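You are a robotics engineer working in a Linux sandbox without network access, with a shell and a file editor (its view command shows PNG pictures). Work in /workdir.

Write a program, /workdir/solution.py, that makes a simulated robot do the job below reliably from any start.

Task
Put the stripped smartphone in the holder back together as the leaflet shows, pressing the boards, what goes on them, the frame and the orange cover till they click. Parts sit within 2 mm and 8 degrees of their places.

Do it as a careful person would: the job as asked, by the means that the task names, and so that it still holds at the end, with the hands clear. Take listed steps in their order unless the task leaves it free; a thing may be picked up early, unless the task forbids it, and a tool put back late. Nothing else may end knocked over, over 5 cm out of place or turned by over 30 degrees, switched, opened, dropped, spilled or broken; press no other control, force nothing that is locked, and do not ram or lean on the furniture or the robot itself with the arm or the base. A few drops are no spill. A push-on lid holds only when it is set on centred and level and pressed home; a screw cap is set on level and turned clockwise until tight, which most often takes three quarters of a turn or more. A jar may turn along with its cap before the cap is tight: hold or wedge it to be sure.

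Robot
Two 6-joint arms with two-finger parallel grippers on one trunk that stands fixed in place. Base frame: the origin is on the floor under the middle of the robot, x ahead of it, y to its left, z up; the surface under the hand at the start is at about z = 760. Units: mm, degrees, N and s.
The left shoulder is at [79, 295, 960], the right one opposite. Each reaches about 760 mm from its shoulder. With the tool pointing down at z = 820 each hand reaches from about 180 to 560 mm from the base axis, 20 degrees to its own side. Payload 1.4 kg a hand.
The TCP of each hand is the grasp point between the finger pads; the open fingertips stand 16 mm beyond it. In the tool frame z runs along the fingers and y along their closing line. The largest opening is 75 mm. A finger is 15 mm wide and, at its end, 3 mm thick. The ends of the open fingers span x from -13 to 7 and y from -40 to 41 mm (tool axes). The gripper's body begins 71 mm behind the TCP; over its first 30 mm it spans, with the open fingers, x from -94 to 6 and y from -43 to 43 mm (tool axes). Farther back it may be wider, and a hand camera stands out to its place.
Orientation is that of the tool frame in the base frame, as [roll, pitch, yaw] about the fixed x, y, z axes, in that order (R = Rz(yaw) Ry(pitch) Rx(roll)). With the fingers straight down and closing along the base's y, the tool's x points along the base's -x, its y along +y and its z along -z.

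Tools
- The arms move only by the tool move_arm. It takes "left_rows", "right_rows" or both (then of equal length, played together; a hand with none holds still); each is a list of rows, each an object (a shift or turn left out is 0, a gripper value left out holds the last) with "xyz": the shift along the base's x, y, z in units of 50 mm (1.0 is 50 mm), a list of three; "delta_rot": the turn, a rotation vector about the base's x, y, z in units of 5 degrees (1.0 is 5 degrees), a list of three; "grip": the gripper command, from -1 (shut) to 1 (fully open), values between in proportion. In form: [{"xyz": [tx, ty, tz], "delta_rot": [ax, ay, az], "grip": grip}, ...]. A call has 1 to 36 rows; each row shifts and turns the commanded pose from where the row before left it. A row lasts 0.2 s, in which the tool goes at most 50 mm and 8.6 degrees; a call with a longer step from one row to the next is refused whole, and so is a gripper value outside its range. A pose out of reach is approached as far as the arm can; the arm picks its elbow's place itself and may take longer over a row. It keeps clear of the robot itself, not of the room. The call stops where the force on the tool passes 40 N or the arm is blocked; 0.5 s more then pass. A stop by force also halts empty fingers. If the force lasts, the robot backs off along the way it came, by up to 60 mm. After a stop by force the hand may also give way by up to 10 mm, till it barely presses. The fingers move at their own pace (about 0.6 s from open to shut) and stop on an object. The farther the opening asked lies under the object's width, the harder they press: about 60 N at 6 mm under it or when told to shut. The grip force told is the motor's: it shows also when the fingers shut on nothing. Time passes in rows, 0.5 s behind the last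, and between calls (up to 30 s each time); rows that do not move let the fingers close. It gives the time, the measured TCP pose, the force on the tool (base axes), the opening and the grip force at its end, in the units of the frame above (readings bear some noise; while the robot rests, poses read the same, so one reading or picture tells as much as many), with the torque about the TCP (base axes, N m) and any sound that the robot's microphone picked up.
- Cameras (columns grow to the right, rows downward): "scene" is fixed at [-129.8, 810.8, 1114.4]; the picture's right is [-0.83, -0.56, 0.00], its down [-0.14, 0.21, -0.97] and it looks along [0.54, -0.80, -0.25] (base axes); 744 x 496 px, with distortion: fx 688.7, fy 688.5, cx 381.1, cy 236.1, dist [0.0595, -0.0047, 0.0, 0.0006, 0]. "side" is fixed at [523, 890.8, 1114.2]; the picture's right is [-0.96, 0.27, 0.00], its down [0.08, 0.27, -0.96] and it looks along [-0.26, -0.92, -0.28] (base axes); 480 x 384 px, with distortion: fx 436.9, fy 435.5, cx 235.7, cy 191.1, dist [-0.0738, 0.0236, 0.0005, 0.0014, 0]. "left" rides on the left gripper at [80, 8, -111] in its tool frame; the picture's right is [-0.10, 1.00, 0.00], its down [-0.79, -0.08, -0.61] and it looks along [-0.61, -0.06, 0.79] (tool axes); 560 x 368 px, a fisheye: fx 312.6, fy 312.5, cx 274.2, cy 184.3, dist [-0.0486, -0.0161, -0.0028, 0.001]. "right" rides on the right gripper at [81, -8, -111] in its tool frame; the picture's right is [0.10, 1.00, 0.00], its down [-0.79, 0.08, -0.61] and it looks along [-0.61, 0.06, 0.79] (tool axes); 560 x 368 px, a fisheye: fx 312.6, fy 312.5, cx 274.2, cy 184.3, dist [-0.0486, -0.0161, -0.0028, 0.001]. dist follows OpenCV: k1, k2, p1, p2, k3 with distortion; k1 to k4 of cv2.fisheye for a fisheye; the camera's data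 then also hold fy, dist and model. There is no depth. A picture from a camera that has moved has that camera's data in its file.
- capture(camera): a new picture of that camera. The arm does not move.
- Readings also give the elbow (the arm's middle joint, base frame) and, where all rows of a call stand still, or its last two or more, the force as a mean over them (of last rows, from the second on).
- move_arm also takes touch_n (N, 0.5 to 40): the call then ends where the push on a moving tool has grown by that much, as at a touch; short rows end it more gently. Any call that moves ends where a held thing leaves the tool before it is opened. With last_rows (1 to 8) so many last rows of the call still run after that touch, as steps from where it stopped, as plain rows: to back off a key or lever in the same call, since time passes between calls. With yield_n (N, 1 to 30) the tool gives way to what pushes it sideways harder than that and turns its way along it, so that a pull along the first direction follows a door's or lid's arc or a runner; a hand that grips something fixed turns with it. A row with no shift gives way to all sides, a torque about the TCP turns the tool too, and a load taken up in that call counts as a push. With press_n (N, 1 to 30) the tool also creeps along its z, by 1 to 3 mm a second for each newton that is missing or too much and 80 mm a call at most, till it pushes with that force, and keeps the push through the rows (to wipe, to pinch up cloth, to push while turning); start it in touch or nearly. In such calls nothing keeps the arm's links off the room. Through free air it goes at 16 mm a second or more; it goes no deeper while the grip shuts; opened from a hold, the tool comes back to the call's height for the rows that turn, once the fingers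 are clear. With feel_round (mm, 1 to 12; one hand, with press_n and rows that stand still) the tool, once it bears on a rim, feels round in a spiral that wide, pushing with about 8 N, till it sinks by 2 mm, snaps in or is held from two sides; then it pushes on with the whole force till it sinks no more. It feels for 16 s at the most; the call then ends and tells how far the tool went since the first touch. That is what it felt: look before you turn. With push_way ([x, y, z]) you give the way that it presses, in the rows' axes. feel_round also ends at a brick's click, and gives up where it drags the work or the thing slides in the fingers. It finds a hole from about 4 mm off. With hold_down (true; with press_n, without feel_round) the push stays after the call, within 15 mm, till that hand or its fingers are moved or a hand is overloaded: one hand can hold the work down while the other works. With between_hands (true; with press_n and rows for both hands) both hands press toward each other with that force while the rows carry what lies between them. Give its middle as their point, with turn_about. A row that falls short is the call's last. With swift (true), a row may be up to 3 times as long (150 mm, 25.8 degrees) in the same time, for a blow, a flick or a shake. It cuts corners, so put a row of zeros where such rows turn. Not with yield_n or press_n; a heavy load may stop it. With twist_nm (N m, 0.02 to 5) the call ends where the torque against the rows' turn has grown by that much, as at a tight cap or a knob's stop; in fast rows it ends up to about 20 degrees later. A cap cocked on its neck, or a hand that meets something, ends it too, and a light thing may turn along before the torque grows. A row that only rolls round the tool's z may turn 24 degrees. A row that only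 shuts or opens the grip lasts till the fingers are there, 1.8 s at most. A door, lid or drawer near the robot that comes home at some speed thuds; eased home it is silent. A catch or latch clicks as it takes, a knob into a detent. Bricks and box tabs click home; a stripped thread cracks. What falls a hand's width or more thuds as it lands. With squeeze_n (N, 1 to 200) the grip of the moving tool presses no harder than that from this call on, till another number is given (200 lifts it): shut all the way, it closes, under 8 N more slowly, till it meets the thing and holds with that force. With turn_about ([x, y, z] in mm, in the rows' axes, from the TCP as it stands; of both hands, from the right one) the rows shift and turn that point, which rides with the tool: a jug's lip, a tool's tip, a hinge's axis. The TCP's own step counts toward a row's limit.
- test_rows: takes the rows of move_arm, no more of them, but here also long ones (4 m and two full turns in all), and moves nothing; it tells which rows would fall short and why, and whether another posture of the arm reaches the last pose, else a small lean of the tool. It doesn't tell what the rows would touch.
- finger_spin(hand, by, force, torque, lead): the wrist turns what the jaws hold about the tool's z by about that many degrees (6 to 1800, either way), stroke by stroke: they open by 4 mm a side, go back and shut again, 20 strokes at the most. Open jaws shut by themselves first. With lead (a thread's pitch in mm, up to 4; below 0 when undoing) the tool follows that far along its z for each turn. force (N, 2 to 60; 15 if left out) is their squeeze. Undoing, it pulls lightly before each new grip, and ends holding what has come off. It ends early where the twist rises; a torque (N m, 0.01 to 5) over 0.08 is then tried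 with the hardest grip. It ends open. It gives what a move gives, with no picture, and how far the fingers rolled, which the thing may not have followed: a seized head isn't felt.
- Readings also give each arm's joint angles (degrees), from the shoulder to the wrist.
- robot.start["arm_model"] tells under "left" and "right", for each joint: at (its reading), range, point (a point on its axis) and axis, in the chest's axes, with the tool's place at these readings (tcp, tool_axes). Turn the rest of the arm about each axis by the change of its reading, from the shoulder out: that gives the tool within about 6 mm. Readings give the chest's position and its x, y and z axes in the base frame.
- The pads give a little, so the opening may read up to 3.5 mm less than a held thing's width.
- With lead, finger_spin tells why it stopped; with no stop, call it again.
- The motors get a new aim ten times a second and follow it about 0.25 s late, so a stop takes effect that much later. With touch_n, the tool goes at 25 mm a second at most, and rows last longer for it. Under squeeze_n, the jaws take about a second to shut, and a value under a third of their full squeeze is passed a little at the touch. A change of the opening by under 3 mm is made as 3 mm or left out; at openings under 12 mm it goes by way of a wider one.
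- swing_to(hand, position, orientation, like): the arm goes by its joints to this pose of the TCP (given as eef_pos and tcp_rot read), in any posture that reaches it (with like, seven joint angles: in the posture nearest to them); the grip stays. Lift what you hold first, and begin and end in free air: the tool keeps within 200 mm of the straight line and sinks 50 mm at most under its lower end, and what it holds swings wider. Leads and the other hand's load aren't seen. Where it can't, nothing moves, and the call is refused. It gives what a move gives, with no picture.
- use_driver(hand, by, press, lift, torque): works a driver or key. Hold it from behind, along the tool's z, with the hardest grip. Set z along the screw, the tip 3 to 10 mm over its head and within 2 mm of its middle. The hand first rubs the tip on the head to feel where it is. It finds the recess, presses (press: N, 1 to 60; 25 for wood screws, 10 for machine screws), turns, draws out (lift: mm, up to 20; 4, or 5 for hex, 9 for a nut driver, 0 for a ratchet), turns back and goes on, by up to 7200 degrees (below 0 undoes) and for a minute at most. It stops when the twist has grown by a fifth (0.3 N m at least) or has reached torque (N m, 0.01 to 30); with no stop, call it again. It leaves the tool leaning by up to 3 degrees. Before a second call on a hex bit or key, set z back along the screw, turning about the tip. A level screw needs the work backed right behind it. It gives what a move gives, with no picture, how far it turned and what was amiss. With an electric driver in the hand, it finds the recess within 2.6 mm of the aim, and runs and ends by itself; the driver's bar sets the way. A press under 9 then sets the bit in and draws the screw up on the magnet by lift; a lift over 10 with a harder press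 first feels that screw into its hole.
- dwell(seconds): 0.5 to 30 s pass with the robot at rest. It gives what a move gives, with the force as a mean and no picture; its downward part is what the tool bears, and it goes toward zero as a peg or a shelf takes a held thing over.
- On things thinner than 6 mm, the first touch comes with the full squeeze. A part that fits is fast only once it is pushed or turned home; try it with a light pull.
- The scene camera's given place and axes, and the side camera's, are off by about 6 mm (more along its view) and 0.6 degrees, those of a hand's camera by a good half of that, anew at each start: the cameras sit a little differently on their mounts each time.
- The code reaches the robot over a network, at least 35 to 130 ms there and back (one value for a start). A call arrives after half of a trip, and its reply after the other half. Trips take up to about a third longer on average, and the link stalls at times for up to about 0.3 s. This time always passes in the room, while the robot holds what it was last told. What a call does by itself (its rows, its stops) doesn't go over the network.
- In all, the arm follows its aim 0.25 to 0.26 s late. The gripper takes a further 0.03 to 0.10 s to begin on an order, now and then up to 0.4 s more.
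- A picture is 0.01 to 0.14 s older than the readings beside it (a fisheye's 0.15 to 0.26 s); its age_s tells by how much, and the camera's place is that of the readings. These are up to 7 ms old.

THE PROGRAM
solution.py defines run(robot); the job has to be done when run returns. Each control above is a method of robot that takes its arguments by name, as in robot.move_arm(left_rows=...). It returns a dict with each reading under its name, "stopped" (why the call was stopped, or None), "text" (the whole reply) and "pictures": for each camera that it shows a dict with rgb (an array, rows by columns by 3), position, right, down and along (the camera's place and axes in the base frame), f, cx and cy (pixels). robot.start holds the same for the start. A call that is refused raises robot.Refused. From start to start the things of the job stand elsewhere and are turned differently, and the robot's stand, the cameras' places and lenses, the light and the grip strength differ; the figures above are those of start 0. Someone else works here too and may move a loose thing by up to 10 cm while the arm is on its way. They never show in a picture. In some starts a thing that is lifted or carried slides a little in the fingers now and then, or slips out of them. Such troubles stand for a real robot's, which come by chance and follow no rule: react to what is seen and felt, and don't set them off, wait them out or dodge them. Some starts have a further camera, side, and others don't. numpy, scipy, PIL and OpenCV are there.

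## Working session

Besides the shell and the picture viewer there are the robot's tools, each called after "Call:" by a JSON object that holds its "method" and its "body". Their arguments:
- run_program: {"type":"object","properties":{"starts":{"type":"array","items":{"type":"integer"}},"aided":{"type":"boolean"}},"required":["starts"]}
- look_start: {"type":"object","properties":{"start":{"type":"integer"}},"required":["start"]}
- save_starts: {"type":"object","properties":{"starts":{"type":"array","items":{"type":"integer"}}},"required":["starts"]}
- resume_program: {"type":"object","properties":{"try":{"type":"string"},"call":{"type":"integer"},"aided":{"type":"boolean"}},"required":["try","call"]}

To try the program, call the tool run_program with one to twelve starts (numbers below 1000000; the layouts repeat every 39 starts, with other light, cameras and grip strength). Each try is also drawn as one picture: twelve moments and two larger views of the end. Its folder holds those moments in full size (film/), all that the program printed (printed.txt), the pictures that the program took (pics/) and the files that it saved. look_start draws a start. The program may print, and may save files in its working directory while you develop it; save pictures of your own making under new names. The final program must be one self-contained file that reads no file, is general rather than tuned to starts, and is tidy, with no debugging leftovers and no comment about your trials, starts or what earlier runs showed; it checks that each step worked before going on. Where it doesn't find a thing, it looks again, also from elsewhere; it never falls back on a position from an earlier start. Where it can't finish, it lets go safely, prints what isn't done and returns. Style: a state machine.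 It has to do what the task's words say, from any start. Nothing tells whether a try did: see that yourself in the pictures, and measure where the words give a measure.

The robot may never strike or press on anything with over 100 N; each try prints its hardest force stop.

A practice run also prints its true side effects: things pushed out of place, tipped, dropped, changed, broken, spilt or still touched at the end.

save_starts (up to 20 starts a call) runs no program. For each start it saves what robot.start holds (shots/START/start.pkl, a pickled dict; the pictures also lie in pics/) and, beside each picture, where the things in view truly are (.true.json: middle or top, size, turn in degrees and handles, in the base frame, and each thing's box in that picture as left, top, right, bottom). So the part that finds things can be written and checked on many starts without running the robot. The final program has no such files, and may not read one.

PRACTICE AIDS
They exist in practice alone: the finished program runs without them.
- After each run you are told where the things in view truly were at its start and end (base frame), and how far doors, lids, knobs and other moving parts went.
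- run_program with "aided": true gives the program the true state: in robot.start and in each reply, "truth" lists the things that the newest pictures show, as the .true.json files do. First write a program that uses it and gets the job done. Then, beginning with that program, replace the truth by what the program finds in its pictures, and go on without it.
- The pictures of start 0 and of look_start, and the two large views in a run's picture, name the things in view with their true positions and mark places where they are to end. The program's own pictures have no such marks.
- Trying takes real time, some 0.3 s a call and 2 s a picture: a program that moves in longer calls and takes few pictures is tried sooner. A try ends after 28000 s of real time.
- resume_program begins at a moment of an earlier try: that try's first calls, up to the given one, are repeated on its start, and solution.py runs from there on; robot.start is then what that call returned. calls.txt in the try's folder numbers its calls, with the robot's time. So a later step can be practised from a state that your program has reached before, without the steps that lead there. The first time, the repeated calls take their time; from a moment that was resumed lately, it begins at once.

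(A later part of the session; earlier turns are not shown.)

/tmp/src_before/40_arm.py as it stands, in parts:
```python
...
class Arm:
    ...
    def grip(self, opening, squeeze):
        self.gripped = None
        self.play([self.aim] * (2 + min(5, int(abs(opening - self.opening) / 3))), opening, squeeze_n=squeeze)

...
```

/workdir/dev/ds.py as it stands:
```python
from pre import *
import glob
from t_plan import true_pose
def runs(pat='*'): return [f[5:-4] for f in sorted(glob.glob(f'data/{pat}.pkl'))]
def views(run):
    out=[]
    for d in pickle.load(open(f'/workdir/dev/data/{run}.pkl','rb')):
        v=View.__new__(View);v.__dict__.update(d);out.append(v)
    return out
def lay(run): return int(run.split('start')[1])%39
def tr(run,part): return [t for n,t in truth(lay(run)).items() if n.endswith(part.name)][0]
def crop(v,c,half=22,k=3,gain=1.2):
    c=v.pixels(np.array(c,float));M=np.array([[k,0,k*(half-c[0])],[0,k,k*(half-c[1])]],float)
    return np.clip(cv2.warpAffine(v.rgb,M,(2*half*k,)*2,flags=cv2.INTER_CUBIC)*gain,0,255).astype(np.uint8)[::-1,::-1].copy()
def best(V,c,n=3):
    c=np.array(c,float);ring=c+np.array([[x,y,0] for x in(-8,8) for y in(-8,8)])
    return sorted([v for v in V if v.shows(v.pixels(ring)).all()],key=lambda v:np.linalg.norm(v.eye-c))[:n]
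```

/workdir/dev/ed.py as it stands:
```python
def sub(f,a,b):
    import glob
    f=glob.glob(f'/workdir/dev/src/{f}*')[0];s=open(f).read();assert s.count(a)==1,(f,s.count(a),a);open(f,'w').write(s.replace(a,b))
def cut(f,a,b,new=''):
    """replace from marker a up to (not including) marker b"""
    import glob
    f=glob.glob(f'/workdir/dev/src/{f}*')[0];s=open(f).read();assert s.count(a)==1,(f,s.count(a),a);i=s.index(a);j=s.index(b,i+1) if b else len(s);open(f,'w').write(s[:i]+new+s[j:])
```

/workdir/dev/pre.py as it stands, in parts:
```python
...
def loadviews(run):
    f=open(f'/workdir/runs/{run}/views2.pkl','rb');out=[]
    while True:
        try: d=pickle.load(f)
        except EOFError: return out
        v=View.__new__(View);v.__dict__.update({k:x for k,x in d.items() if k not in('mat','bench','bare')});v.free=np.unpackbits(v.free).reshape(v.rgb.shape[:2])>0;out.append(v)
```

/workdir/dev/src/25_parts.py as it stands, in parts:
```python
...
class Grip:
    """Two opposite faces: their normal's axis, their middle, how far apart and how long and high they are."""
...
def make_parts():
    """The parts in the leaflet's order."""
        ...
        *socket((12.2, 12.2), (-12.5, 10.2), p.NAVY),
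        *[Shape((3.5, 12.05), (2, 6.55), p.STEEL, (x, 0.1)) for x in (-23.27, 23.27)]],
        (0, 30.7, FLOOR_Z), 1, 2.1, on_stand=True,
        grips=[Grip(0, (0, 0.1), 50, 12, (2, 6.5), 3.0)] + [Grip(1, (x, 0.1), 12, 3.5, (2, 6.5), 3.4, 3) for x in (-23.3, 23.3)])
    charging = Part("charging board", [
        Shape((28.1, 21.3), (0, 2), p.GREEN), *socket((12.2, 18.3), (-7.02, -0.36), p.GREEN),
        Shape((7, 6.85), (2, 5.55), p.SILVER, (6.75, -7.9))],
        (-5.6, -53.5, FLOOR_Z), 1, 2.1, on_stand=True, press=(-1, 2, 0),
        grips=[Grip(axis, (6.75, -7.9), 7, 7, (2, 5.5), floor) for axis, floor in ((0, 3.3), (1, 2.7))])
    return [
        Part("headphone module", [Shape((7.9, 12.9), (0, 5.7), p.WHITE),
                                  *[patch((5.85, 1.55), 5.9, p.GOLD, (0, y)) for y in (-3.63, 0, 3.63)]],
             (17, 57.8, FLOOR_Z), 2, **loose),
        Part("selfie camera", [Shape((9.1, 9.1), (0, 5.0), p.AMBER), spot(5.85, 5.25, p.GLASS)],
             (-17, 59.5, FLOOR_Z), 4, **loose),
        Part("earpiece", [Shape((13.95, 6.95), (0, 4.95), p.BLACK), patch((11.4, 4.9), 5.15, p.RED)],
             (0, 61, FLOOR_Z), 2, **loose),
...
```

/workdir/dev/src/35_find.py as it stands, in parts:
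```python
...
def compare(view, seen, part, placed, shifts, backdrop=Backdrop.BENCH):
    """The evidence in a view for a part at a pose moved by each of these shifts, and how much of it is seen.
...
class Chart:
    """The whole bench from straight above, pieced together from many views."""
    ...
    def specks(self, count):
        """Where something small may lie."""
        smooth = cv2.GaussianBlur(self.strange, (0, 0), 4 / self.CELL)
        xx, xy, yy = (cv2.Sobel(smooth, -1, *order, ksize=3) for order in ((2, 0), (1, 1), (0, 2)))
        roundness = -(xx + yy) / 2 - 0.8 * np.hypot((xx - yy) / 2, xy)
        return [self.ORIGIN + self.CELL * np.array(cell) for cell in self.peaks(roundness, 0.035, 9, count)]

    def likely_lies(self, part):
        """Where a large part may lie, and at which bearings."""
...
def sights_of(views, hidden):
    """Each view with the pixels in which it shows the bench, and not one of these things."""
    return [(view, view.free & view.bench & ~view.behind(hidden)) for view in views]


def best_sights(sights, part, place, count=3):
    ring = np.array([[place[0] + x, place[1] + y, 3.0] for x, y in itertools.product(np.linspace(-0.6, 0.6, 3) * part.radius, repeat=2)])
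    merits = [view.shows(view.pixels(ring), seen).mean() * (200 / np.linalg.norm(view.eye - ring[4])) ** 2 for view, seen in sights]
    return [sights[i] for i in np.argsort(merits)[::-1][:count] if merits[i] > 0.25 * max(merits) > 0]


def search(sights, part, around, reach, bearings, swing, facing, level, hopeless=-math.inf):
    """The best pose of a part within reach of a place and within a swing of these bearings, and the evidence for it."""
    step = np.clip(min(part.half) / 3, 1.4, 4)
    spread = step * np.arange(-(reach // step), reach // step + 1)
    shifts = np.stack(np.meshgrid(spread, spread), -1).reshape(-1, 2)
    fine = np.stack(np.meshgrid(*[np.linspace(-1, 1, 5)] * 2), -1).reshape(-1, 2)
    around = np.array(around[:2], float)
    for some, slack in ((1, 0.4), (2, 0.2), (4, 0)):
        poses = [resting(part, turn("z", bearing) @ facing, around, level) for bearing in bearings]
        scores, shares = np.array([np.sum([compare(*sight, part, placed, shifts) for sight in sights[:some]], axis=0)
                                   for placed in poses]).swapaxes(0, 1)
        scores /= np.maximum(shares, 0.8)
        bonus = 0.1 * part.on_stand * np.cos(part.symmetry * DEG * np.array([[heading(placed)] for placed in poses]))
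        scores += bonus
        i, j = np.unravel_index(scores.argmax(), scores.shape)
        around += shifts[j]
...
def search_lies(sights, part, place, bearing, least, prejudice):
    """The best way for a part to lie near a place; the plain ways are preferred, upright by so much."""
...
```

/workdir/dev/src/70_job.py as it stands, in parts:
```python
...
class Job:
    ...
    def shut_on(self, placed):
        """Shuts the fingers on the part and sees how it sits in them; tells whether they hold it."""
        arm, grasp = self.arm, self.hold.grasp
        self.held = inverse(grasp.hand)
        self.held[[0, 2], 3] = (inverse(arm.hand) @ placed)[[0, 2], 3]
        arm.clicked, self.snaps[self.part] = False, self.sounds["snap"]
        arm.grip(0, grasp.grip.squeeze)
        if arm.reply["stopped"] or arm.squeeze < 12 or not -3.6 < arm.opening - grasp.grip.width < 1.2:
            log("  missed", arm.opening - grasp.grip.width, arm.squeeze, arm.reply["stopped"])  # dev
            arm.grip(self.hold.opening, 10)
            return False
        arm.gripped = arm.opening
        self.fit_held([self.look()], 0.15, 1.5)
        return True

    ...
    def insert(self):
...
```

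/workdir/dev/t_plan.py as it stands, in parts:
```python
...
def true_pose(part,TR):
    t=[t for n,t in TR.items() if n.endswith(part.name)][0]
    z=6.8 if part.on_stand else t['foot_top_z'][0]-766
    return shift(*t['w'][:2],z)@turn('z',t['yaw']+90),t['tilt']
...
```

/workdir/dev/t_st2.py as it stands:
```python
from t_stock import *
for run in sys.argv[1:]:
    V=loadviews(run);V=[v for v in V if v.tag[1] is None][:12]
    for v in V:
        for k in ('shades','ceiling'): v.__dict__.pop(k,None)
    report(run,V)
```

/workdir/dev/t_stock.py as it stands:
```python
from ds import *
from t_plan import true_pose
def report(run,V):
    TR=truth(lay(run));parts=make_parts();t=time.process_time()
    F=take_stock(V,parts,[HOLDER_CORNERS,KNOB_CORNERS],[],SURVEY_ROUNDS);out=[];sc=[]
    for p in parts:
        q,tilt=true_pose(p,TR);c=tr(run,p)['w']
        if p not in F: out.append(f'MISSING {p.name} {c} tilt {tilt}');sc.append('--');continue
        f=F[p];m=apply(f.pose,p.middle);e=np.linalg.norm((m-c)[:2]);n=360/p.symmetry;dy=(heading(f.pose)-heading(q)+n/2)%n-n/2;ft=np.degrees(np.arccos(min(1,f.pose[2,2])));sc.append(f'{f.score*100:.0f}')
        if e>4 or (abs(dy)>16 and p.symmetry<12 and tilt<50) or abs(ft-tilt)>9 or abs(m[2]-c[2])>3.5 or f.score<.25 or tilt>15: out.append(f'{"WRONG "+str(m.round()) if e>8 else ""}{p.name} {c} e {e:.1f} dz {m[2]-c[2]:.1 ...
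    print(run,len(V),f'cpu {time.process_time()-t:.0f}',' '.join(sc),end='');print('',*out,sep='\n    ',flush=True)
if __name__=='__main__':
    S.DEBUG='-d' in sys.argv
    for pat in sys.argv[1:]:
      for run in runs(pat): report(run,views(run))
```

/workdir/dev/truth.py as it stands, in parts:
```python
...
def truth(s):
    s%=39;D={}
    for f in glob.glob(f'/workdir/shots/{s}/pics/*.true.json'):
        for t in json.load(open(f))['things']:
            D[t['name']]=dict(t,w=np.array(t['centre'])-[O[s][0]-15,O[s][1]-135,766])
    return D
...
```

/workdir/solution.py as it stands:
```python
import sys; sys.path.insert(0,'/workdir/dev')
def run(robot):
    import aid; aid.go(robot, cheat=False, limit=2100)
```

```bash
cd /workdir/dev; cat > /tmp/d.py <<'EOF'
import sys; sys.path.insert(0,'/workdir/dev')
from t_stock import *
run='029_start180'
V=loadviews(run);V=[v for v in V if v.tag[1] is None][:12]
parts=make_parts();TR=truth(lay(run))
si=sights_of(V,[HOLDER_CORNERS,KNOB_CORNERS]);ch=Chart(si)
p=parts[12];q,_=true_pose(p,TR);print(tw(q))
print(ch.likely_lies(p))
for pl,b in ch.likely_lies(p)[:1]:
    ss=best_sights(si,p,pl);f=search_lies(ss,p,pl,b,0,math.inf);print(f.score,tw(f.pose))
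    for s in ss: print(s[0].n,compare(*s,p,q,np.zeros((1,2))),compare(*s,p,f.pose,np.zeros((1,2))))
print(ch.specks(14))
m=parts[3];q2,_=true_pose(m,TR)
ss2=best_sights(si,m,q2[:2,3]);print([(s[0].n,compare(*s,m,q2,np.zeros((1,2)))) for s in ss2])
im=[crop(s[0],q[:3,3],70,2) for s in ss]+[crop(s[0],q2[:3,3],70,2) for s in ss2]
st=np.uint8(255*ch.strange)[::-1,::-1];st=cv2.resize(np.dstack([st]*3),None,fx=2,fy=2)
top=np.hstack(im);W=max(top.shape[1],st.shape[1])
out=np.vstack([np.pad(a,((0,0),(0,W-a.shape[1]),(0,0))) for a in (top,st)])
cv2.imwrite('/tmp/a.png',out[...,::-1])
EOF
python /tmp/d.py
```

```text
[-130.    138.      0.      0.      0.   -129.01]
[(array([-130.,  138.]), np.float64(48.0)), (array([ 98., 294.]), np.float64(168.0)), (array([ 92., 268.]), np.float64(168.0))]
0.5782595398155199 [-123.56  132.96    0.      0.      0.     50.68]
27 (array([0.64]), array([0.9])) (array([0.69]), array([0.8]))
27 (array([0.87]), array([1.])) (array([0.5]), array([1.]))
27 (array([0.72]), array([1.])) (array([0.36]), array([1.]))
[array([-154., -138.]), array([ -70., -112.]), array([-202., -122.]), array([-178.,  -22.]), array([64., 78.]), array([-104.,  118.]), array([  6., 340.]), array([-156.,  160.]), array([74., 78.]), array([ 48., 138.]), array([-150.,   10.]), array([-126., -234.]), array([-110., -272.]), array([ -84., -216.])]
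[(27, (array([-0.48]), array([1.]))), (27, (array([-0.22]), array([1.]))), (27, (array([-0.2]), array([1.])))]
```

View /tmp/a.png

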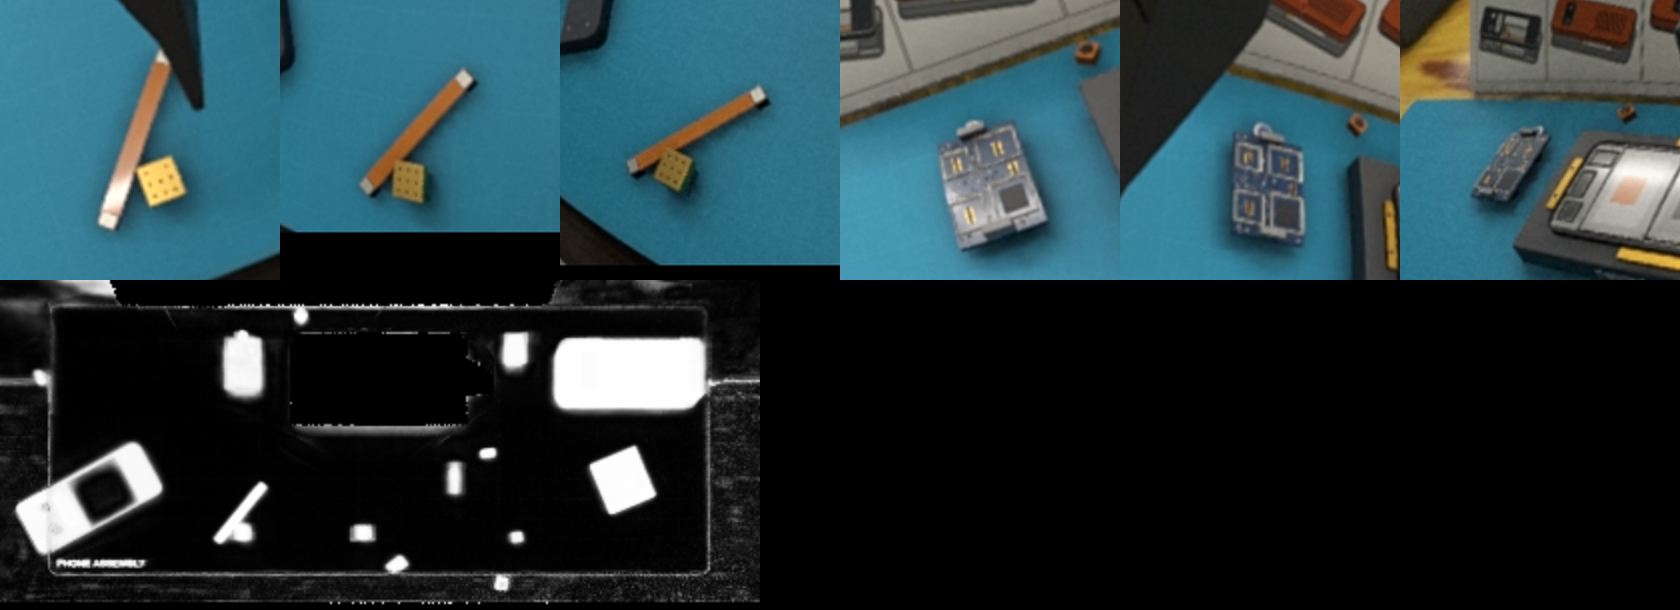

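```bash
cd /workdir/dev; cat > /tmp/e.py <<'EOF'
import sys; sys.path.insert(0,'/workdir/dev')
from ed import *
sub('35','for some, slack in ((1, 0.4), (2, 0.2), (4, 0)):','for some, slack in ((1 + 2 * part.long, 0.4), (2, 0.2), (4, 0)):')
EOF
python /tmp/e.py
sed -i 's/v=View.__new__(View);v.__dict__.update(d);out.append(v)/v=View.__new__(View);v.__dict__.update({k:x for k,x in d.items() if k not in("shades","tints","bare")});out.append(v)/' ds.py
(python t_st2.py 029_start180 029_start186 029_start170 029_start178 029_start174 029_start169> /tmp/o1 2>&1 &  python t_stock.py 026_start24 026_start26 026_start29 026_start38 026_start11 026_start18 > /tmp/o2 2>&1; wait); cat /tmp/o1 /tmp/o2; ls ../runs | grep 029
```

```text
029_start180 12 cpu 40 39 62 84 -0 87 80 147 100 63 69 97 169 79 126 149 154
    headphone module [  6. 341.  -2.] e 3.0 dz -1.1 dy 4 tilt 0/90 sc 0.39
    WRONG [-11. -84.   3.]vibration motor [ 45. 136.   3.] e 226.8 dz -0.5 dy 8 tilt 0/0 sc -0.00
029_start186 10 cpu 35 110 53 95 76 86 74 127 104 38 51 93 160 79 109 122 164
    selfie camera [ 35. 203.   3.] e 1.0 dz -0.5 dy 26 tilt 0/0 sc 0.53
029_start170 12 cpu 36 120 16 87 77 85 78 142 100 48 59 114 174 103 127 128 147
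    selfie camera [-194.  167.    0.] e 0.6 dz -0.1 dy -5 tilt 38/44 sc 0.16
029_start178 12 cpu 35 52 73 82 30 80 76 118 102 73 57 114 169 102 121 152 141
    headphone module [-199.  183.   -2.] e 0.3 dz -1.1 dy -1 tilt 0/90 sc 0.52
029_start174 12 cpu 38 111 77 61 -3 81 75 141 103 42 70 106 163 83 116 133 155
    WRONG [ -7. 368.  -3.]vibration motor [  83. -231.   -1.] e 605.5 dz -2.5 dy -9 tilt 0/90 sc -0.03
029_start169 12 cpu 36 84 88 63 63 83 79 137 62 33 73 114 167 66 114 120 168
    link strip [-155.   -7.    4.] e 1.0 dz -1.2 dy -0 tilt 0/32 sc 0.66
026_start24 12 cpu 41 41 53 84 -11 97 81 142 84 58 70 99 170 86 111 146 164
    headphone module [  6. 341.  -2.] e 3.6 dz -1.1 dy 14 tilt 0/90 sc 0.41
    WRONG [-181.  248.    3.]vibration motor [ 45. 136.   3.] e 252.4 dz -0.5 dy 8 tilt 0/0 sc -0.11
026_start26 12 cpu 33 111 80 71 91 82 78 145 106 59 27 126 174 108 118 108 150
    main camera [-60. 338.   0.] e 1.8 dz -0.1 dy -5 tilt 90/90 sc 0.27
026_start29 12 cpu 36 96 58 44 79 86 78 135 79 10 78 121 164 93 117 98 150
    wide camera [-201.   46.   -1.] e 0.9 dz 0.0 dy 0 tilt 90/90 sc 0.10
026_start38 12 cpu 41 103 58 50 87 67 74 149 99 60 62 29 164 96 118 132 170
    earpiece [-208. -145.   -3.] e 0.7 dz 0.5 dy 7 tilt 90/180 sc 0.50
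026_start11 12 cpu 39 64 76 97 88 71 70 144 94 19 44 107 154 88 114 122 129
    wide camera [-204.  211.   -1.] e 1.1 dz 0.0 dy -7 tilt 90/90 sc 0.19
026_start18 12 cpu 36 108 83 59 -3 82 79 139 105 31 79 105 165 84 118 126 161
    WRONG [-180.  296.    3.]vibration motor [  83. -231.   -1.] e 589.0 dz 3.5 dy 11 tilt 0/90 sc -0.03
029_start156
029_start162
029_start167
029_start169
029_start170
029_start174
029_start178
029_start180
029_start182
029_start186
029_start192
029_start194
```

```bash
cd /workdir/dev; for r in 026_start24 029_start180 026_start18 029_start174; do echo "#### $r"; grep -E "vibration|not here|SURVEY" ../runs/$r/log.txt | cut -c1-130 | head -24; done
```

```text
#### 026_start24
== SURVEY None t 38.2 cpu 4
== PLAN vibration motor t 350.8 cpu 32
== PICK vibration motor t 350.8 cpu 36
== EXAMINE vibration motor t 358.1 cpu 36
== PLAN vibration motor t 364.1 cpu 38
== EXAMINE vibration motor t 364.1 cpu 38
== PLAN vibration motor t 371.8 cpu 40
== EXAMINE vibration motor t 371.8 cpu 40
== PLAN vibration motor t 378.7 cpu 42
== EXAMINE vibration motor t 378.7 cpu 42
== PLAN vibration motor t 385.9 cpu 44
== EXAMINE vibration motor t 385.9 cpu 44
== PLAN vibration motor t 393.5 cpu 47
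== EXAMINE vibration motor t 393.5 cpu 48
== PLAN vibration motor t 401.3 cpu 49
== EXAMINE vibration motor t 401.3 cpu 50
== PLAN vibration motor t 408.3 cpu 52
== EXAMINE vibration motor t 408.3 cpu 52
== PLAN vibration motor t 415.1 cpu 53
== EXAMINE vibration motor t 415.1 cpu 53
== SURVEY vibration motor t 422.2 cpu 55
  found vibration motor 1.27 0.0 [-95.36 -74.     5.1  175.57  39.73   0.  ]
== NEXT vibration motor t 455.2 cpu 70
== PLAN vibration motor t 455.2 cpu 70
#### 029_start180
== SURVEY None t 38.8 cpu 5
  found vibration motor 0.23 -6.0 [  8.96 343.45  -6.     0.     0.   -10.05]
  examined vibration motor -0.00 0.0 [-146.78  150.27    0.      0.      0.    -13.4 ]
  examined vibration motor -0.04 0.0 [-127.7   132.84    0.      0.      0.      6.7 ]
  not here [-134.6   126.93    0.  ]
== SURVEY headphone module t 187.1 cpu 74
  found vibration motor 0.50 0.0 [ 46.22 136.16   0.     0.     0.     3.35]
== PLAN vibration motor t 616.2 cpu 144
== PICK vibration motor t 616.2 cpu 157
== EXAMINE vibration motor t 635.0 cpu 157
  examined vibration motor 0.59 0.0 [ 44.69 135.67   0.     0.     0.     3.35]
== PLAN vibration motor t 649.2 cpu 159
== PICK vibration motor t 649.2 cpu 172
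== INSERT vibration motor t 680.1 cpu 173
== CHECK vibration motor t 787.8 cpu 176
== EXAMINE vibration motor t 794.4 cpu 177
  not here [ 15.19 -57.38  23.03]
== NEXT vibration motor t 803.3 cpu 180
== SURVEY vibration motor t 803.3 cpu 180
  found vibration motor 0.58 0.0 [ 50.85 134.85   0.     0.     0.    10.05]
== NEXT vibration motor t 839.4 cpu 210
== PLAN vibration motor t 839.4 cpu 210
== PICK vibration motor t 839.4 cpu 216
== LAY_DOWN vibration motor t 891.6 cpu 218
#### 026_start18
== SURVEY None t 37.9 cpu 4
== PLAN vibration motor t 381.7 cpu 20
== EXAMINE vibration motor t 381.7 cpu 20
== PLAN vibration motor t 393.1 cpu 22
== EXAMINE vibration motor t 393.1 cpu 22
== PLAN vibration motor t 400.4 cpu 24
== EXAMINE vibration motor t 400.4 cpu 24
== PLAN vibration motor t 407.8 cpu 26
== PLAN vibration motor t 456.6 cpu 33
== PICK vibration motor t 456.6 cpu 33
== EXAMINE vibration motor t 468.4 cpu 34
== PLAN vibration motor t 480.1 cpu 35
== EXAMINE vibration motor t 480.1 cpu 35
== PLAN vibration motor t 487.4 cpu 37
== EXAMINE vibration motor t 487.4 cpu 37
== PLAN vibration motor t 494.3 cpu 38
== EXAMINE vibration motor t 494.3 cpu 38
== PLAN vibration motor t 505.8 cpu 39
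== EXAMINE vibration motor t 505.8 cpu 39
== SURVEY vibration motor t 514.8 cpu 41
  found vibration motor 1.30 0.0 [-94.66 -74.04   5.1  180.01   0.     0.  ]
== NEXT vibration motor t 550.0 cpu 60
== PLAN vibration motor t 550.0 cpu 60
== EXAMINE vibration motor t 550.0 cpu 60
#### 029_start174
== SURVEY None t 39.2 cpu 6
  found vibration motor -0.03 -6.0 [ -7.22 367.76  -6.     0.     0.   -10.05]
== PLAN vibration motor t 662.6 cpu 72
== EXAMINE vibration motor t 662.6 cpu 72
  not here [ -7.22 367.76  -3.45]
== NEXT vibration motor t 674.2 cpu 75
== SURVEY vibration motor t 674.2 cpu 75
  found vibration motor 0.01 -6.0 [  85.86 -230.69   -1.08   69.29  -69.29  -69.29]
== NEXT vibration motor t 711.1 cpu 104
== PLAN vibration motor t 711.1 cpu 104
== EXAMINE vibration motor t 711.1 cpu 104
  examined vibration motor 0.19 -6.0 [  86.19 -230.67   -1.08   67.67  -71.75  -71.75]
== PLAN vibration motor t 749.8 cpu 106
== PICK vibration motor t 749.8 cpu 110
== LAY_DOWN vibration motor t 772.9 cpu 111
== NEXT vibration motor t 788.5 cpu 112
== PLAN vibration motor t 788.5 cpu 112
== EXAMINE vibration motor t 788.5 cpu 112
  examined vibration motor 0.24 0.0 [-177.14  -22.26    4.92   62.42   79.04   79.04]
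== PLAN vibration motor t 803.2 cpu 114
== PICK vibration motor t 803.2 cpu 120
== LAY_DOWN vibration motor t 834.7 cpu 121
== NEXT vibration motor t 852.8 cpu 121
== PLAN vibration motor t 852.8 cpu 121
```

```bash
cd /workdir/dev; ./lg 029_start180 "PLAN vibration motor t 649" 26; grep -h "held share" ../runs/029*/log.txt ../runs/028*/log.txt | awk '{print $3, $5}' | sort -n | awk '{a[NR]=$0} END{for(i=1;i<=25;i++) printf "%s | ", a[i]; print NR}'
```

```text
== PLAN vibration motor t 649.2
 hold ('left', 0, -90, 1) 0.4 (0, 0) False
== PICK vibration motor t 649.2
 spot [] []
 near share 0.30 like 0.23 [-2.39 -0.39 0. 0. -0. 0. ]
 near share 0.34 like 0.34 [-0.17 1.16 -0. 0. -0. 0. ]
 at grasp 2 [-1.36 0.91 0.23 -0.16 -0.06 0.03] [9.79 49.32 78.03 41.87 93.01 10.42]
 held share 0.29 like 0.58 [0.02 0.02 -1.6 0.29 0.01 -0. ]
 shut 0.95 out 4.6 3.0
== INSERT vibration motor t 680.1
 q [34.57 58.52 51.25 62.6 82.47 -57.13]
 held share 0.30 like 0.50 [0.1 0.43 -0.45 -0.23 0.04 -0. ]
 settled 0.1
 landed 3 [0.18 -0.26 3.67] -> [0.6 -0.86 -0.3 ] yaw 0.5
 slid 0 [-0.61 0.51 1.38 9.28] [9.28 -4.25]
 held share 0.27 like 0.49 [0.12 0.23 -0.07 -1.2 0.03 0. ]
 settled 1.12
 landed 2 [0.05 -0.08 2.75] -> [-1.44 1.1 -0.3 ] yaw -0.8
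 dragged 1 [-1.77 -1.47 -0.65 -0.22 0.09 0.52]
 dragged 0 [0.81 1.43 2.5 ]
 cornered [-1. -1.] [0.59 -2.21 -0.45] yaw -0.9
 held share 0.29 like 0.48 [0.28 0.04 0.02 -0.86 0.14 -0.02]
 settled 0.11
 landed 9 [0.59 -0.05 4.74] -> [0.81 0.65 -0.3 ] yaw -0.5
 slid 0 [6.34] [6.34 -2.53]
 held share 0.36 like 0.49 [0.17 -0.07 0.07 -0.63 0.06 -0.01]
0.10 0.74 | 0.13 0.05 | 0.16 0.39 | 0.18 0.33 | 0.18 0.34 | 0.21 0.23 | 0.24 0.34 | 0.25 0.35 | 0.26 0.65 | 0.27 0.49 | 0.27 0.54 | 0.28 0.33 | 0.29 0.48 | 0.29 0.58 | 0.30 0.50 | 0.31 0.49 | 0.33 0.36 | 0.33 0.46 | 0.33 0.69 | 0.34 0.43 | 0.35 0.14 | 0.35 0.68 | 0.36 0.48 | 0.36 0.49 | 0.37 0.65 | 541grep: ../runs/028*/log.txt: No such file or directory
```

```bash
cd /workdir/dev; cat > /tmp/d.py <<'EOF'
import glob,re,collections,numpy as np
D=collections.defaultdict(list)
for f in sorted(glob.glob('/workdir/runs/02[6-9]*/log.txt')):
    part=None
    for l in open(f):
        m=re.match(r'== \w+ (\w+)',l)
        if m: part=m[1]
        m=re.match(r'\s+held share ([\d.]+) like ([\d.]+)',l)
        if m: hs=(float(m[1]),float(m[2]))
        m=re.match(r'\s+shut (-?[\d.]+)',l)
        if m: D[part].append((float(m[1]),*hs,f.split('/')[-2]))
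for p,v in D.items():
    a=np.array([x[:3] for x in v]);print(p,len(a),'shut',np.percentile(a[:,0],[0,10,50,90,100]).round(1),'share',np.percentile(a[:,1],[0,10,50]).round(2),'like',np.percentile(a[:,2],[0,10,50]).round(2))
    print('     ',[x for x in v if x[1]<.4 or x[2]<.3 or x[0]>.7])
EOF
python /tmp/d.py
```

```text
logic 47 shut [-1.4 -1.2 -1.  -0.9 -0.7] share [0.42 0.45 0.67] like [0.08 0.1  0.25]
      [(-1.3, 0.68, 0.26, '027_start117'), (-1.0, 0.67, 0.27, '027_start121'), (-1.0, 0.45, 0.11, '027_start129'), (-1.0, 0.68, 0.25, '027_start130'), (-1.1, 0.77, 0.23, '027_start131'), (-0.9, 0.73, 0.23, '027_start131'), (-1.2, 0.76, 0.22, '027_start131'), (-1.0, 0.75, 0.17, '027_start132'), (-1.4, 0.77, 0.16, '027_start132'), (-0.8, 0.44, 0.08, '027_start135'), (-0.8, 0.55, 0.08, '027_start135'), (-0.8, 0.48, 0.13, '027_start135'), (-1.2, 0.68, 0.26, '027_start137'), (-1.0, 0.62, 0.26, '027_start141'), (-1.0, 0.62, 0.26, '027_start141'), (-1.1, 0.55, 0.29, '027_start146'), (-1.0, 0.71, 0.27, '029_start156'), (-1.0, 0.73, 0.2, '029_start162'), (-1.2, 0.75, 0.19, '029_start162'), (-1.1, 0.68, 0.24, '029_start167'), (-1.1, 0.67, 0.23, '029_start167'), (-1.2, 0.69, 0.24, '029_start169'), (-1.2, 0.7, 0.24, '029_start169'), (-0.9, 0.71, 0.2, '029_start170'), (-1.2, 0.74, 0.2, '029_start170'), (-1.2, 0.47, 0.09, '029_start174'), (-0.9, 0.5, 0.1, '029_start178'), (-0.9, 0.49, 0.1, '029_start178'), (-1.1, 0.48, 0.1, '029_start178'), (-1.3, 0.72, 0.24, '029_start182'), (-1.2, 0.45, 0.29, '029_start186'), (-1.2, 0.65, 0.26, '029_start192'), (-1.3, 0.67, 0.2, '029_start194')]
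sim 76 shut [-1.6 -1.4 -1.2 -1.   0.9] share [0.23 0.59 0.76] like [0.11 0.32 0.44]
      [(-1.4, 0.85, 0.11, '026_start11'), (-1.3, 0.7, 0.12, '026_start11'), (-1.4, 0.79, 0.2, '026_start29'), (-1.1, 0.36, 0.31, '027_start130'), (0.9, 0.37, 0.41, '027_start130'), (0.7, 1.0, 0.11, '027_start130'), (-1.1, 0.23, 0.39, '027_start135')]
shield 61 shut [-1.4 -1.2 -1.2 -1.  -0.8] share [0.47 0.55 0.7 ] like [0.07 0.13 0.44]
      [(-1.15, 0.68, 0.24, '026_start11'), (-1.15, 0.72, 0.25, '026_start26'), (-1.05, 0.92, 0.14, '027_start129'), (-1.05, 0.92, 0.14, '027_start129'), (-1.05, 0.79, 0.15, '027_start129'), (-1.25, 0.93, 0.15, '027_start129'), (-1.05, 0.81, 0.14, '027_start129'), (-1.05, 0.92, 0.18, '027_start129'), (-1.25, 0.71, 0.12, '027_start135'), (-1.25, 0.87, 0.13, '027_start135'), (-1.15, 0.78, 0.18, '029_start174'), (-1.15, 0.63, 0.11, '029_start174'), (-1.15, 0.54, 0.13, '029_start174'), (-1.35, 0.92, 0.12, '029_start178'), (-1.05, 0.92, 0.14, '029_start178'), (-1.25, 0.67, 0.15, '029_start186'), (-1.05, 0.54, 0.15, '029_start192'), (-1.25, 0.79, 0.12, '029_start192'), (-1.35, 0.9, 0.07, '029_start194')]
wide 54 shut [-1.4 -1.3 -1.2 -1.  -0.8] share [0.21 0.3  0.59] like [0.17 0.24 0.43]
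      [(-1.0, 0.31, 0.68, '026_start19'), (-1.0, 0.46, 0.22, '027_start135'), (-1.0, 0.46, 0.25, '027_start135'), (-1.2, 0.44, 0.24, '027_start135'), (-0.9, 0.27, 0.45, '027_start146'), (-1.2, 0.99, 0.21, '027_start146'), (-1.2, 0.29, 0.49, '027_start146'), (-1.2, 0.35, 0.48, '027_start146'), (-1.4, 0.25, 0.43, '027_start146'), (-1.2, 0.22, 0.64, '027_start146'), (-1.2, 0.21, 0.64, '027_start146'), (-1.4, 0.34, 0.49, '027_start146'), (-1.1, 0.25, 0.35, '029_start167'), (-1.2, 0.51, 0.28, '029_start169'), (-1.2, 0.6, 0.21, '029_start169'), (-0.8, 0.53, 0.17, '029_start174'), (-1.1, 0.37, 0.72, '029_start174'), (-1.1, 0.51, 0.27, '029_start178'), (-1.2, 0.68, 0.23, '029_start186')]
headphone 54 shut [-3.  -1.2 -1.1 -0.9  0. ] share [0.1  0.25 0.49] like [0.05 0.32 0.58]
      [(-1.1, 0.25, 0.14, '026_start15'), (-0.9, 0.25, 0.52, '026_start18'), (-1.1, 0.32, 0.44, '026_start24'), (-1.1, 0.3, 0.53, '026_start3'), (-0.9, 0.87, 0.26, '026_start38'), (-0.9, 0.17, 0.32, '027_start135'), (-1.0, 0.34, 0.67, '027_start141'), (-3.0, 0.32, 0.68, '027_start141'), (-1.1, 0.3, 0.59, '027_start143'), (-0.9, 0.1, 0.74, '029_start162'), (-1.0, 0.47, 0.24, '029_start162'), (-0.9, 0.24, 0.34, '029_start174'), (-1.0, 0.46, 0.23, '029_start178'), (-0.9, 0.18, 0.34, '029_start178'), (0.0, 0.13, 0.05, '029_start180'), (-0.9, 0.33, 0.69, '029_start186'), (-0.9, 0.37, 0.65, '029_start186'), (-0.9, 0.35, 0.68, '029_start186')]
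selfie 48 shut [-1.7 -1.4 -1.3 -1.2 -1.1] share [0.35 0.48 0.73] like [0.13 0.31 0.49]
      [(-1.4, 0.71, 0.22, '026_start15'), (-1.3, 0.35, 0.14, '029_start162'), (-1.4, 0.38, 0.13, '029_start170'), (-1.4, 0.97, 0.21, '029_start170')]
earpiece 79 shut [-1.4 -1.2 -1.2 -1.  -1. ] share [0.25 0.54 0.66] like [0.16 0.31 0.5 ]
      [(-1.25, 0.45, 0.24, '027_start131'), (-1.25, 0.61, 0.27, '027_start137'), (-1.25, 0.92, 0.23, '027_start143'), (-0.95, 0.25, 0.52, '027_start155'), (-1.45, 0.34, 0.43, '029_start174'), (-1.35, 0.59, 0.2, '029_start182'), (-1.15, 0.97, 0.16, '029_start194'), (-0.95, 0.54, 0.25, '029_start194'), (-1.25, 0.81, 0.29, '029_start194')]
mid 20 shut [-1.1 -1.1 -0.9 -0.8 -0.7] share [0.64 0.72 0.82] like [0.14 0.16 0.22]
      [(-1.0, 0.82, 0.21, '027_start131'), (-0.9, 0.89, 0.22, '027_start131'), (-1.0, 0.83, 0.18, '027_start131'), (-0.9, 0.76, 0.21, '027_start141'), (-0.8, 0.86, 0.16, '027_start143'), (-1.0, 0.82, 0.19, '029_start156'), (-1.0, 0.81, 0.15, '029_start162'), (-1.1, 0.83, 0.18, '029_start167'), (-0.8, 0.84, 0.24, '029_start169'), (-0.8, 0.84, 0.14, '029_start178'), (-0.7, 0.83, 0.17, '029_start182'), (-0.8, 0.8, 0.17, '029_start192')]
charging 26 shut [-1.5 -1.4 -1.2  0.8  0.8] share [0.49 0.61 0.71] like [0.1  0.14 0.18]
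      [(0.8, 0.74, 0.63, '026_start29'), (0.8, 0.73, 0.63, '026_start38'), (-1.3, 0.75, 0.15, '027_start117'), (-1.2, 0.78, 0.13, '027_start121'), (-1.2, 0.66, 0.17, '027_start129'), (-1.2, 0.61, 0.18, '027_start130'), (-1.3, 0.81, 0.14, '027_start131'), (-1.3, 0.84, 0.18, '027_start132'), (-1.2, 0.71, 0.18, '027_start135'), (0.8, 0.68, 0.14, '027_start137'), (-1.2, 0.65, 0.18, '027_start141'), (-1.2, 0.68, 0.15, '027_start143'), (0.8, 0.49, 0.13, '027_start146'), (-1.4, 0.84, 0.14, '029_start156'), (-1.2, 0.84, 0.17, '029_start162'), (-1.3, 0.66, 0.19, '029_start167'), (-1.4, 0.64, 0.21, '029_start169'), (-1.3, 0.79, 0.18, '029_start170'), (-1.5, 0.75, 0.17, '029_start174'), (-1.3, 0.7, 0.17, '029_start178'), (-1.3, 0.69, 0.18, '029_start180'), (-1.4, 0.71, 0.18, '029_start182'), (-1.4, 0.82, 0.18, '029_start186'), (-1.2, 0.58, 0.27, '029_start186'), (-1.2, 0.61, 0.17, '029_start192'), (0.7, 0.78, 0.1, '029_start194')]
vibration 27 shut [-1.4 -1.4 -1.2 -0.9  1. ] share [0.21 0.46 0.77] like [0.16 0.24 0.41]
      [(-0.95, 0.21, 0.23, '029_start174'), (-1.25, 0.79, 0.16, '029_start178'), (0.95, 0.29, 0.58, '029_start180'), (-1.15, 0.75, 0.24, '029_start182'), (-1.25, 0.57, 0.24, '029_start186'), (-1.15, 0.76, 0.18, '029_start192')]
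main 26 shut [-1.2 -1.1 -1.1 -0.9 -0.8] share [0.58 0.62 0.77] like [0.06 0.24 0.48]
      [(-0.9, 0.77, 0.26, '027_start135'), (-1.1, 1.0, 0.07, '027_start143'), (-1.1, 0.76, 0.23, '029_start167'), (-0.8, 1.0, 0.26, '029_start174'), (-1.1, 1.0, 0.06, '029_start182')]
loudspeaker 23 shut [-1.4 -1.2 -1.1 -0.8 -0.3] share [0.23 0.36 0.8 ] like [0.24 0.26 0.39]
      [(-1.2, 0.86, 0.25, '027_start117'), (-0.8, 0.9, 0.24, '027_start131'), (-0.9, 0.27, 0.34, '027_start137'), (-0.3, 0.23, 0.31, '027_start137'), (-0.5, 0.34, 0.52, '027_start137'), (-1.1, 0.91, 0.28, '029_start156'), (-1.1, 0.9, 0.28, '029_start156'), (-1.1, 0.76, 0.25, '029_start170')]
battery 28 shut [-1.3 -1.2 -1.2 -1.  -1. ] share [0.42 0.7  0.74] like [0.14 0.14 0.18]
      [(-1.2, 0.74, 0.24, '027_start117'), (-1.2, 0.77, 0.15, '027_start117'), (-1.2, 0.71, 0.15, '027_start117'), (-1.2, 0.72, 0.26, '027_start117'), (-1.2, 0.66, 0.17, '027_start117'), (-1.2, 0.77, 0.14, '027_start117'), (-1.2, 0.77, 0.14, '027_start117'), (-1.2, 0.78, 0.14, '027_start117'), (-1.3, 0.74, 0.29, '027_start137'), (-1.2, 0.79, 0.17, '027_start143'), (-1.2, 0.78, 0.21, '029_start156'), (-1.0, 0.75, 0.17, '029_start167'), (-1.3, 0.75, 0.17, '029_start167'), (-1.2, 0.75, 0.29, '029_start169'), (-1.1, 0.78, 0.27, '029_start170'), (-1.3, 0.74, 0.26, '029_start174'), (-1.0, 0.73, 0.15, '029_start178'), (-1.0, 0.74, 0.15, '029_start178'), (-1.0, 0.74, 0.15, '029_start178'), (-1.0, 0.73, 0.14, '029_start178'), (-1.2, 0.78, 0.17, '029_start182'), (-1.2, 0.8, 0.26, '029_start186'), (-1.2, 0.42, 0.22, '029_start186'), (-1.2, 0.71, 0.2, '029_start194')]
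link 16 shut [-1.5 -1.4 -1.3 -1.1 -1.1] share [0.79 0.8  0.84] like [0.09 0.12 0.15]
      [(-1.1, 0.84, 0.12, '027_start117'), (-1.3, 0.99, 0.09, '027_start131'), (-1.5, 0.84, 0.22, '027_start137'), (-1.2, 0.87, 0.11, '027_start141'), (-1.3, 0.92, 0.13, '027_start143'), (-1.4, 0.79, 0.24, '029_start156'), (-1.4, 0.85, 0.24, '029_start156'), (-1.2, 0.89, 0.13, '029_start162'), (-1.4, 0.96, 0.16, '029_start169'), (-1.3, 0.84, 0.13, '029_start170'), (-1.1, 0.79, 0.25, '029_start174'), (-1.1, 0.82, 0.14, '029_start178'), (-1.1, 0.83, 0.15, '029_start178'), (-1.4, 0.89, 0.12, '029_start182'), (-1.4, 0.8, 0.19, '029_start186'), (-1.2, 0.88, 0.18, '029_start194')]
connector 18 shut [-1.5 -1.2 -0.8 -0.7 -0.6] share [0.36 0.5  0.66] like [0.17 0.24 0.39]
      [(-0.7, 0.74, 0.17, '027_start137'), (-1.0, 0.36, 0.48, '029_start156'), (-1.5, 0.76, 0.28, '029_start178'), (-1.0, 0.47, 0.19, '029_start194'), (-0.8, 0.61, 0.26, '029_start194')]
rear 13 shut [-1.4 -1.3 -1.2 -1.  -1. ] share [0.84 0.88 0.96] like [0.16 0.18 0.22]
      [(-1.25, 0.88, 0.29, '027_start137'), (-1.25, 0.93, 0.18, '027_start141'), (-1.25, 0.97, 0.21, '027_start143'), (-1.35, 0.98, 0.26, '029_start156'), (-1.05, 0.84, 0.2, '029_start162'), (-1.25, 0.89, 0.21, '029_start167'), (-1.25, 0.96, 0.22, '029_start167'), (-1.05, 0.98, 0.26, '029_start169'), (-1.05, 0.96, 0.16, '029_start169'), (-1.25, 0.89, 0.19, '029_start178'), (-1.35, 0.94, 0.23, '029_start182')]
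```

```bash
cd /workdir/dev; for r in 027_start137 027_start146 029_start194; do ./lg $r "PLAN charging" 17 | grep -E "hold|held|shut|corner|level|pressed" | cut -c1-120; done; grep -h -A1 "PLAN charging" ../runs/02[6-9]*/log.txt | grep hold | awk '{print $3}' | sort | uniq -c
```

```text
 hold ('right', 0, -90, -2) -2.8 (6.75, -7.9) False
 held share 0.68 like 0.14 [0.87 0.09 -0.08 0.8 0.22 -0.36]
 shut 0.8 out 3.6 3.3
 held share 0.74 like 0.18 [0.02 0.22 0.04 1.91 0.15 -0.11]
 cornered [1. -1.] [0.51 0.2 -0.8 ] yaw -0.6
 level [0.61 -0.21 -0.01 1.43 0.57 -0.13]
 hold ('right', 0, -90, -2) -2.8 (6.75, -7.9) False
 held share 0.49 like 0.13 [0.16 0.12 -1.2 -1.15 0.07 1.17]
 shut 0.8 out 4.33 3.3
 held share 0.50 like 0.21 [-0.04 0.26 0.34 -0.19 -0.04 0.97]
 cornered [1. -1.] [0.32 -1.12 0.22] yaw -0.1
 level [0.21 1.12 0.7 1.46 0.5 0.26]
 hold ('right', 0, -90, 0) -3.7 (6.75, -7.9) False
 held share 0.78 like 0.10 [0.63 0.01 -0.53 1.33 0.02 0.64]
 shut 0.7 out 4.09 3.3
 held share 0.74 like 0.13 [0.03 -0.04 -0.14 -0.05 -0.1 0. ]
 cornered [-1. -1.] [0.24 -1.72 -0.46] yaw 0.1
      5 0,
     21 1,
```

```bash
cd /workdir/dev; cat > /tmp/e.py <<'EOF'
import sys; sys.path.insert(0,'/workdir/dev')
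from ed import *
sub('25','grips=[Grip(axis, (6.75, -7.9), 7, 7, (2, 5.5), floor) for axis, floor in ((0, 3.3), (1, 2.7))])','grips=[Grip(0, (6.3, -7.9), 9, 7, (2, 5.5), 3.3), Grip(1, (6.75, -7.9), 7, 7, (2, 5.5), 2.7)])')
sub('70','not -3.6 < arm.opening - grasp.grip.width < 1.2:','not -2.6 < arm.opening - grasp.grip.width < -0.1:')
EOF
python /tmp/e.py; cp ../solution.py stub.py; python build.py ../solution.py; wc ../solution.py; head -30 ../solution.py; cat build.py | head -40
```

```text
unused: []
undefined: []
2481 lines; longest 142
  2481  16279 130915 ../solution.py
"""Puts a stripped smartphone back together with a two-armed robot.

The hands' cameras find the mat, the holder and the parts. Each picture of the bench also teaches a
filter where the soft arm truly is. Each part is picked, if need be laid down and picked anew till it
is upright and handy, drawn into a corner of its seat, pressed home, and checked by eye and ear.
"""
import contextlib
import copy
import enum
import functools
import itertools
import math
from collections import Counter
from dataclasses import dataclass, replace

import cv2
import numpy as np
from scipy.ndimage import gaussian_filter
from scipy.spatial.transform import Rotation

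cv2.setNumThreads(1)
DEG = math.pi / 180


# ---------------------------------------------------------------- geometry

def pose(rotation=None, place=(0, 0, 0)):
    m = np.eye(4)
    if rotation is not None:
        m[:3, :3] = rotation
"""build.py [out]: joins src into one file without the dev lines"""
import glob,re,sys,ast
head='''"""Puts a stripped smartphone back together with a two-armed robot.

The hands' cameras find the mat, the holder and the parts. Each picture of the bench also teaches a
filter where the soft arm truly is. Each part is picked, if need be laid down and picked anew till it
is upright and handy, drawn into a corner of its seat, pressed home, and checked by eye and ear.
"""
'''
text=head+''.join(open(f).read() for f in sorted(glob.glob('src/*.py')))
text=''.join(l for l in text.splitlines(True) if not re.search(r'#\s*dev\s*$',l))
text=re.sub(r'\n{4,}','\n\n\n',text)
tree=ast.parse(text)
names=[n.id for n in ast.walk(tree) if isinstance(n,ast.Name) and isinstance(n.ctx,ast.Load)]+[n.attr for n in ast.walk(tree) if isinstance(n,ast.Attribute) and isinstance(n.ctx,ast.Load)]
defs={n.name for n in ast.walk(tree) if isinstance(n,(ast.FunctionDef,ast.ClassDef))}|{n.id for n in ast.walk(tree) if isinstance(n,ast.Name) and isinstance(n.ctx,ast.Store)}|{n.attr for n in ast.walk(tree) if isinstance(n,ast.Attribute) and isinstance(n.ctx,ast.Store)}|{a.asname or a.name for n in ast.walk(tree) if isinstance(n,(ast.Import,ast.ImportFrom)) for a in n.names}
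print('unused:',sorted(d for d in defs if d not in names and not d.startswith('_') and d.upper() not in names))
import builtins
args={a.arg for n in ast.walk(tree) if isinstance(n,ast.arguments) for a in n.args+n.kwonlyargs+[x for x in(n.vararg,n.kwarg) if x]}|{n.name for n in ast.walk(tree) if isinstance(n,ast.ExceptHandler)}
print('undefined:',sorted({n.id for n in ast.walk(tree) if isinstance(n,ast.Name) and isinstance(n.ctx,ast.Load)}-defs-args-set(dir(builtins))))
print(len(text.splitlines()),'lines; longest',max(map(len,text.splitlines())))
open(sys.argv[1] if len(sys.argv)>1 else '/tmp/built.py','w').write(text)
```

Call:
{"method": "run_program", "body": {"starts": [195]}}

```text
start 195: the program ran to its end; ended at 2056 s after 1541 calls; force stops 0; side effects: ph chassis tipped; ph chassis is still touched; picture: runs/030_start195/film.png
truly, at the start (base frame, mm): earpiece middle [492.0, 318.0, 769.0], turned 104.0 degrees; selfie camera middle [405.0, -130.0, 769.0], turned 54.0 degrees; headphone module middle [312.0, -162.0, 769.0], turned -109.0 degrees; vibration motor middle [362.0, 91.0, 769.0], turned 51.0 degrees; slim battery middle [483.0, -216.0, 769.0], turned -177.0 degrees; logic board middle [475.0, 175.0, 776.0], turned -90.0 degrees; charging board middle [490.0, -95.0, 776.0], turned -90.0 degrees; main camera middle [452.0, 376.0, 766.0], turned 7.0 degrees; wide camera middle [476.0, 225.0, 769.0], turned -7.0 degrees; shield can middle [310.0, 175.0, 775.0], turned -90.0 degrees; sim reader middle [310.0, 55.0, 775.0], turned -90.0 degrees; loudspeaker middle [528.0, 175.0, 769.0], turned 100.0 degrees; link strip middle [292.0, 224.0, 769.0], turned 39.0 degrees; connector clip middle [363.0, -35.0, 775.0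], turned -90.0 degrees; mid frame middle [385.0, 354.0, 771.0], turned 103.0 degrees; rear cover middle [403.0, -229.0, 771.0], turned -99.0 degrees
truly, at the end (base frame, mm): earpiece middle [277.0, 341.0, 769.0], turned -85.0 degrees; selfie camera middle [294.0, 340.0, 769.0], turned 171.0 degrees; headphone module middle [325.0, 330.0, 770.0], turned -153.0 degrees; vibration motor middle [323.0, 425.0, 765.0], turned -92.0 degrees; slim battery middle [308.0, 0.0, 769.0], turned 30.0 degrees; logic board middle [195.0, 345.0, 832.0], turned 8.0 degrees; charging board middle [259.0, 348.0, 776.0], turned 9.0 degrees; main camera middle [190.0, 331.0, 839.0], turned -87.0 degrees; wide camera middle [188.0, 355.0, 841.0], turned 94.0 degrees; shield can middle [203.0, 334.0, 826.0], turned 12.0 degrees; sim reader middle [201.0, 359.0, 828.0], turned 10.0 degrees; loudspeaker middle [261.0, 341.0, 777.0], turned -173.0 degrees; link strip middle [293.0, 224.0, 769.0], turned 39.0 degrees; connector clip middle [363.0, -35.0, 775.0], turned -90.0 degrees; mid frame middle [386.0, 354.0, 771.0], turned 103.0 degrees; rear cover middle [403.0, -229.0, 771.0], turned -99.0 degrees
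Not done: battery, link strip, connector clip, mid frame, rear cover
```

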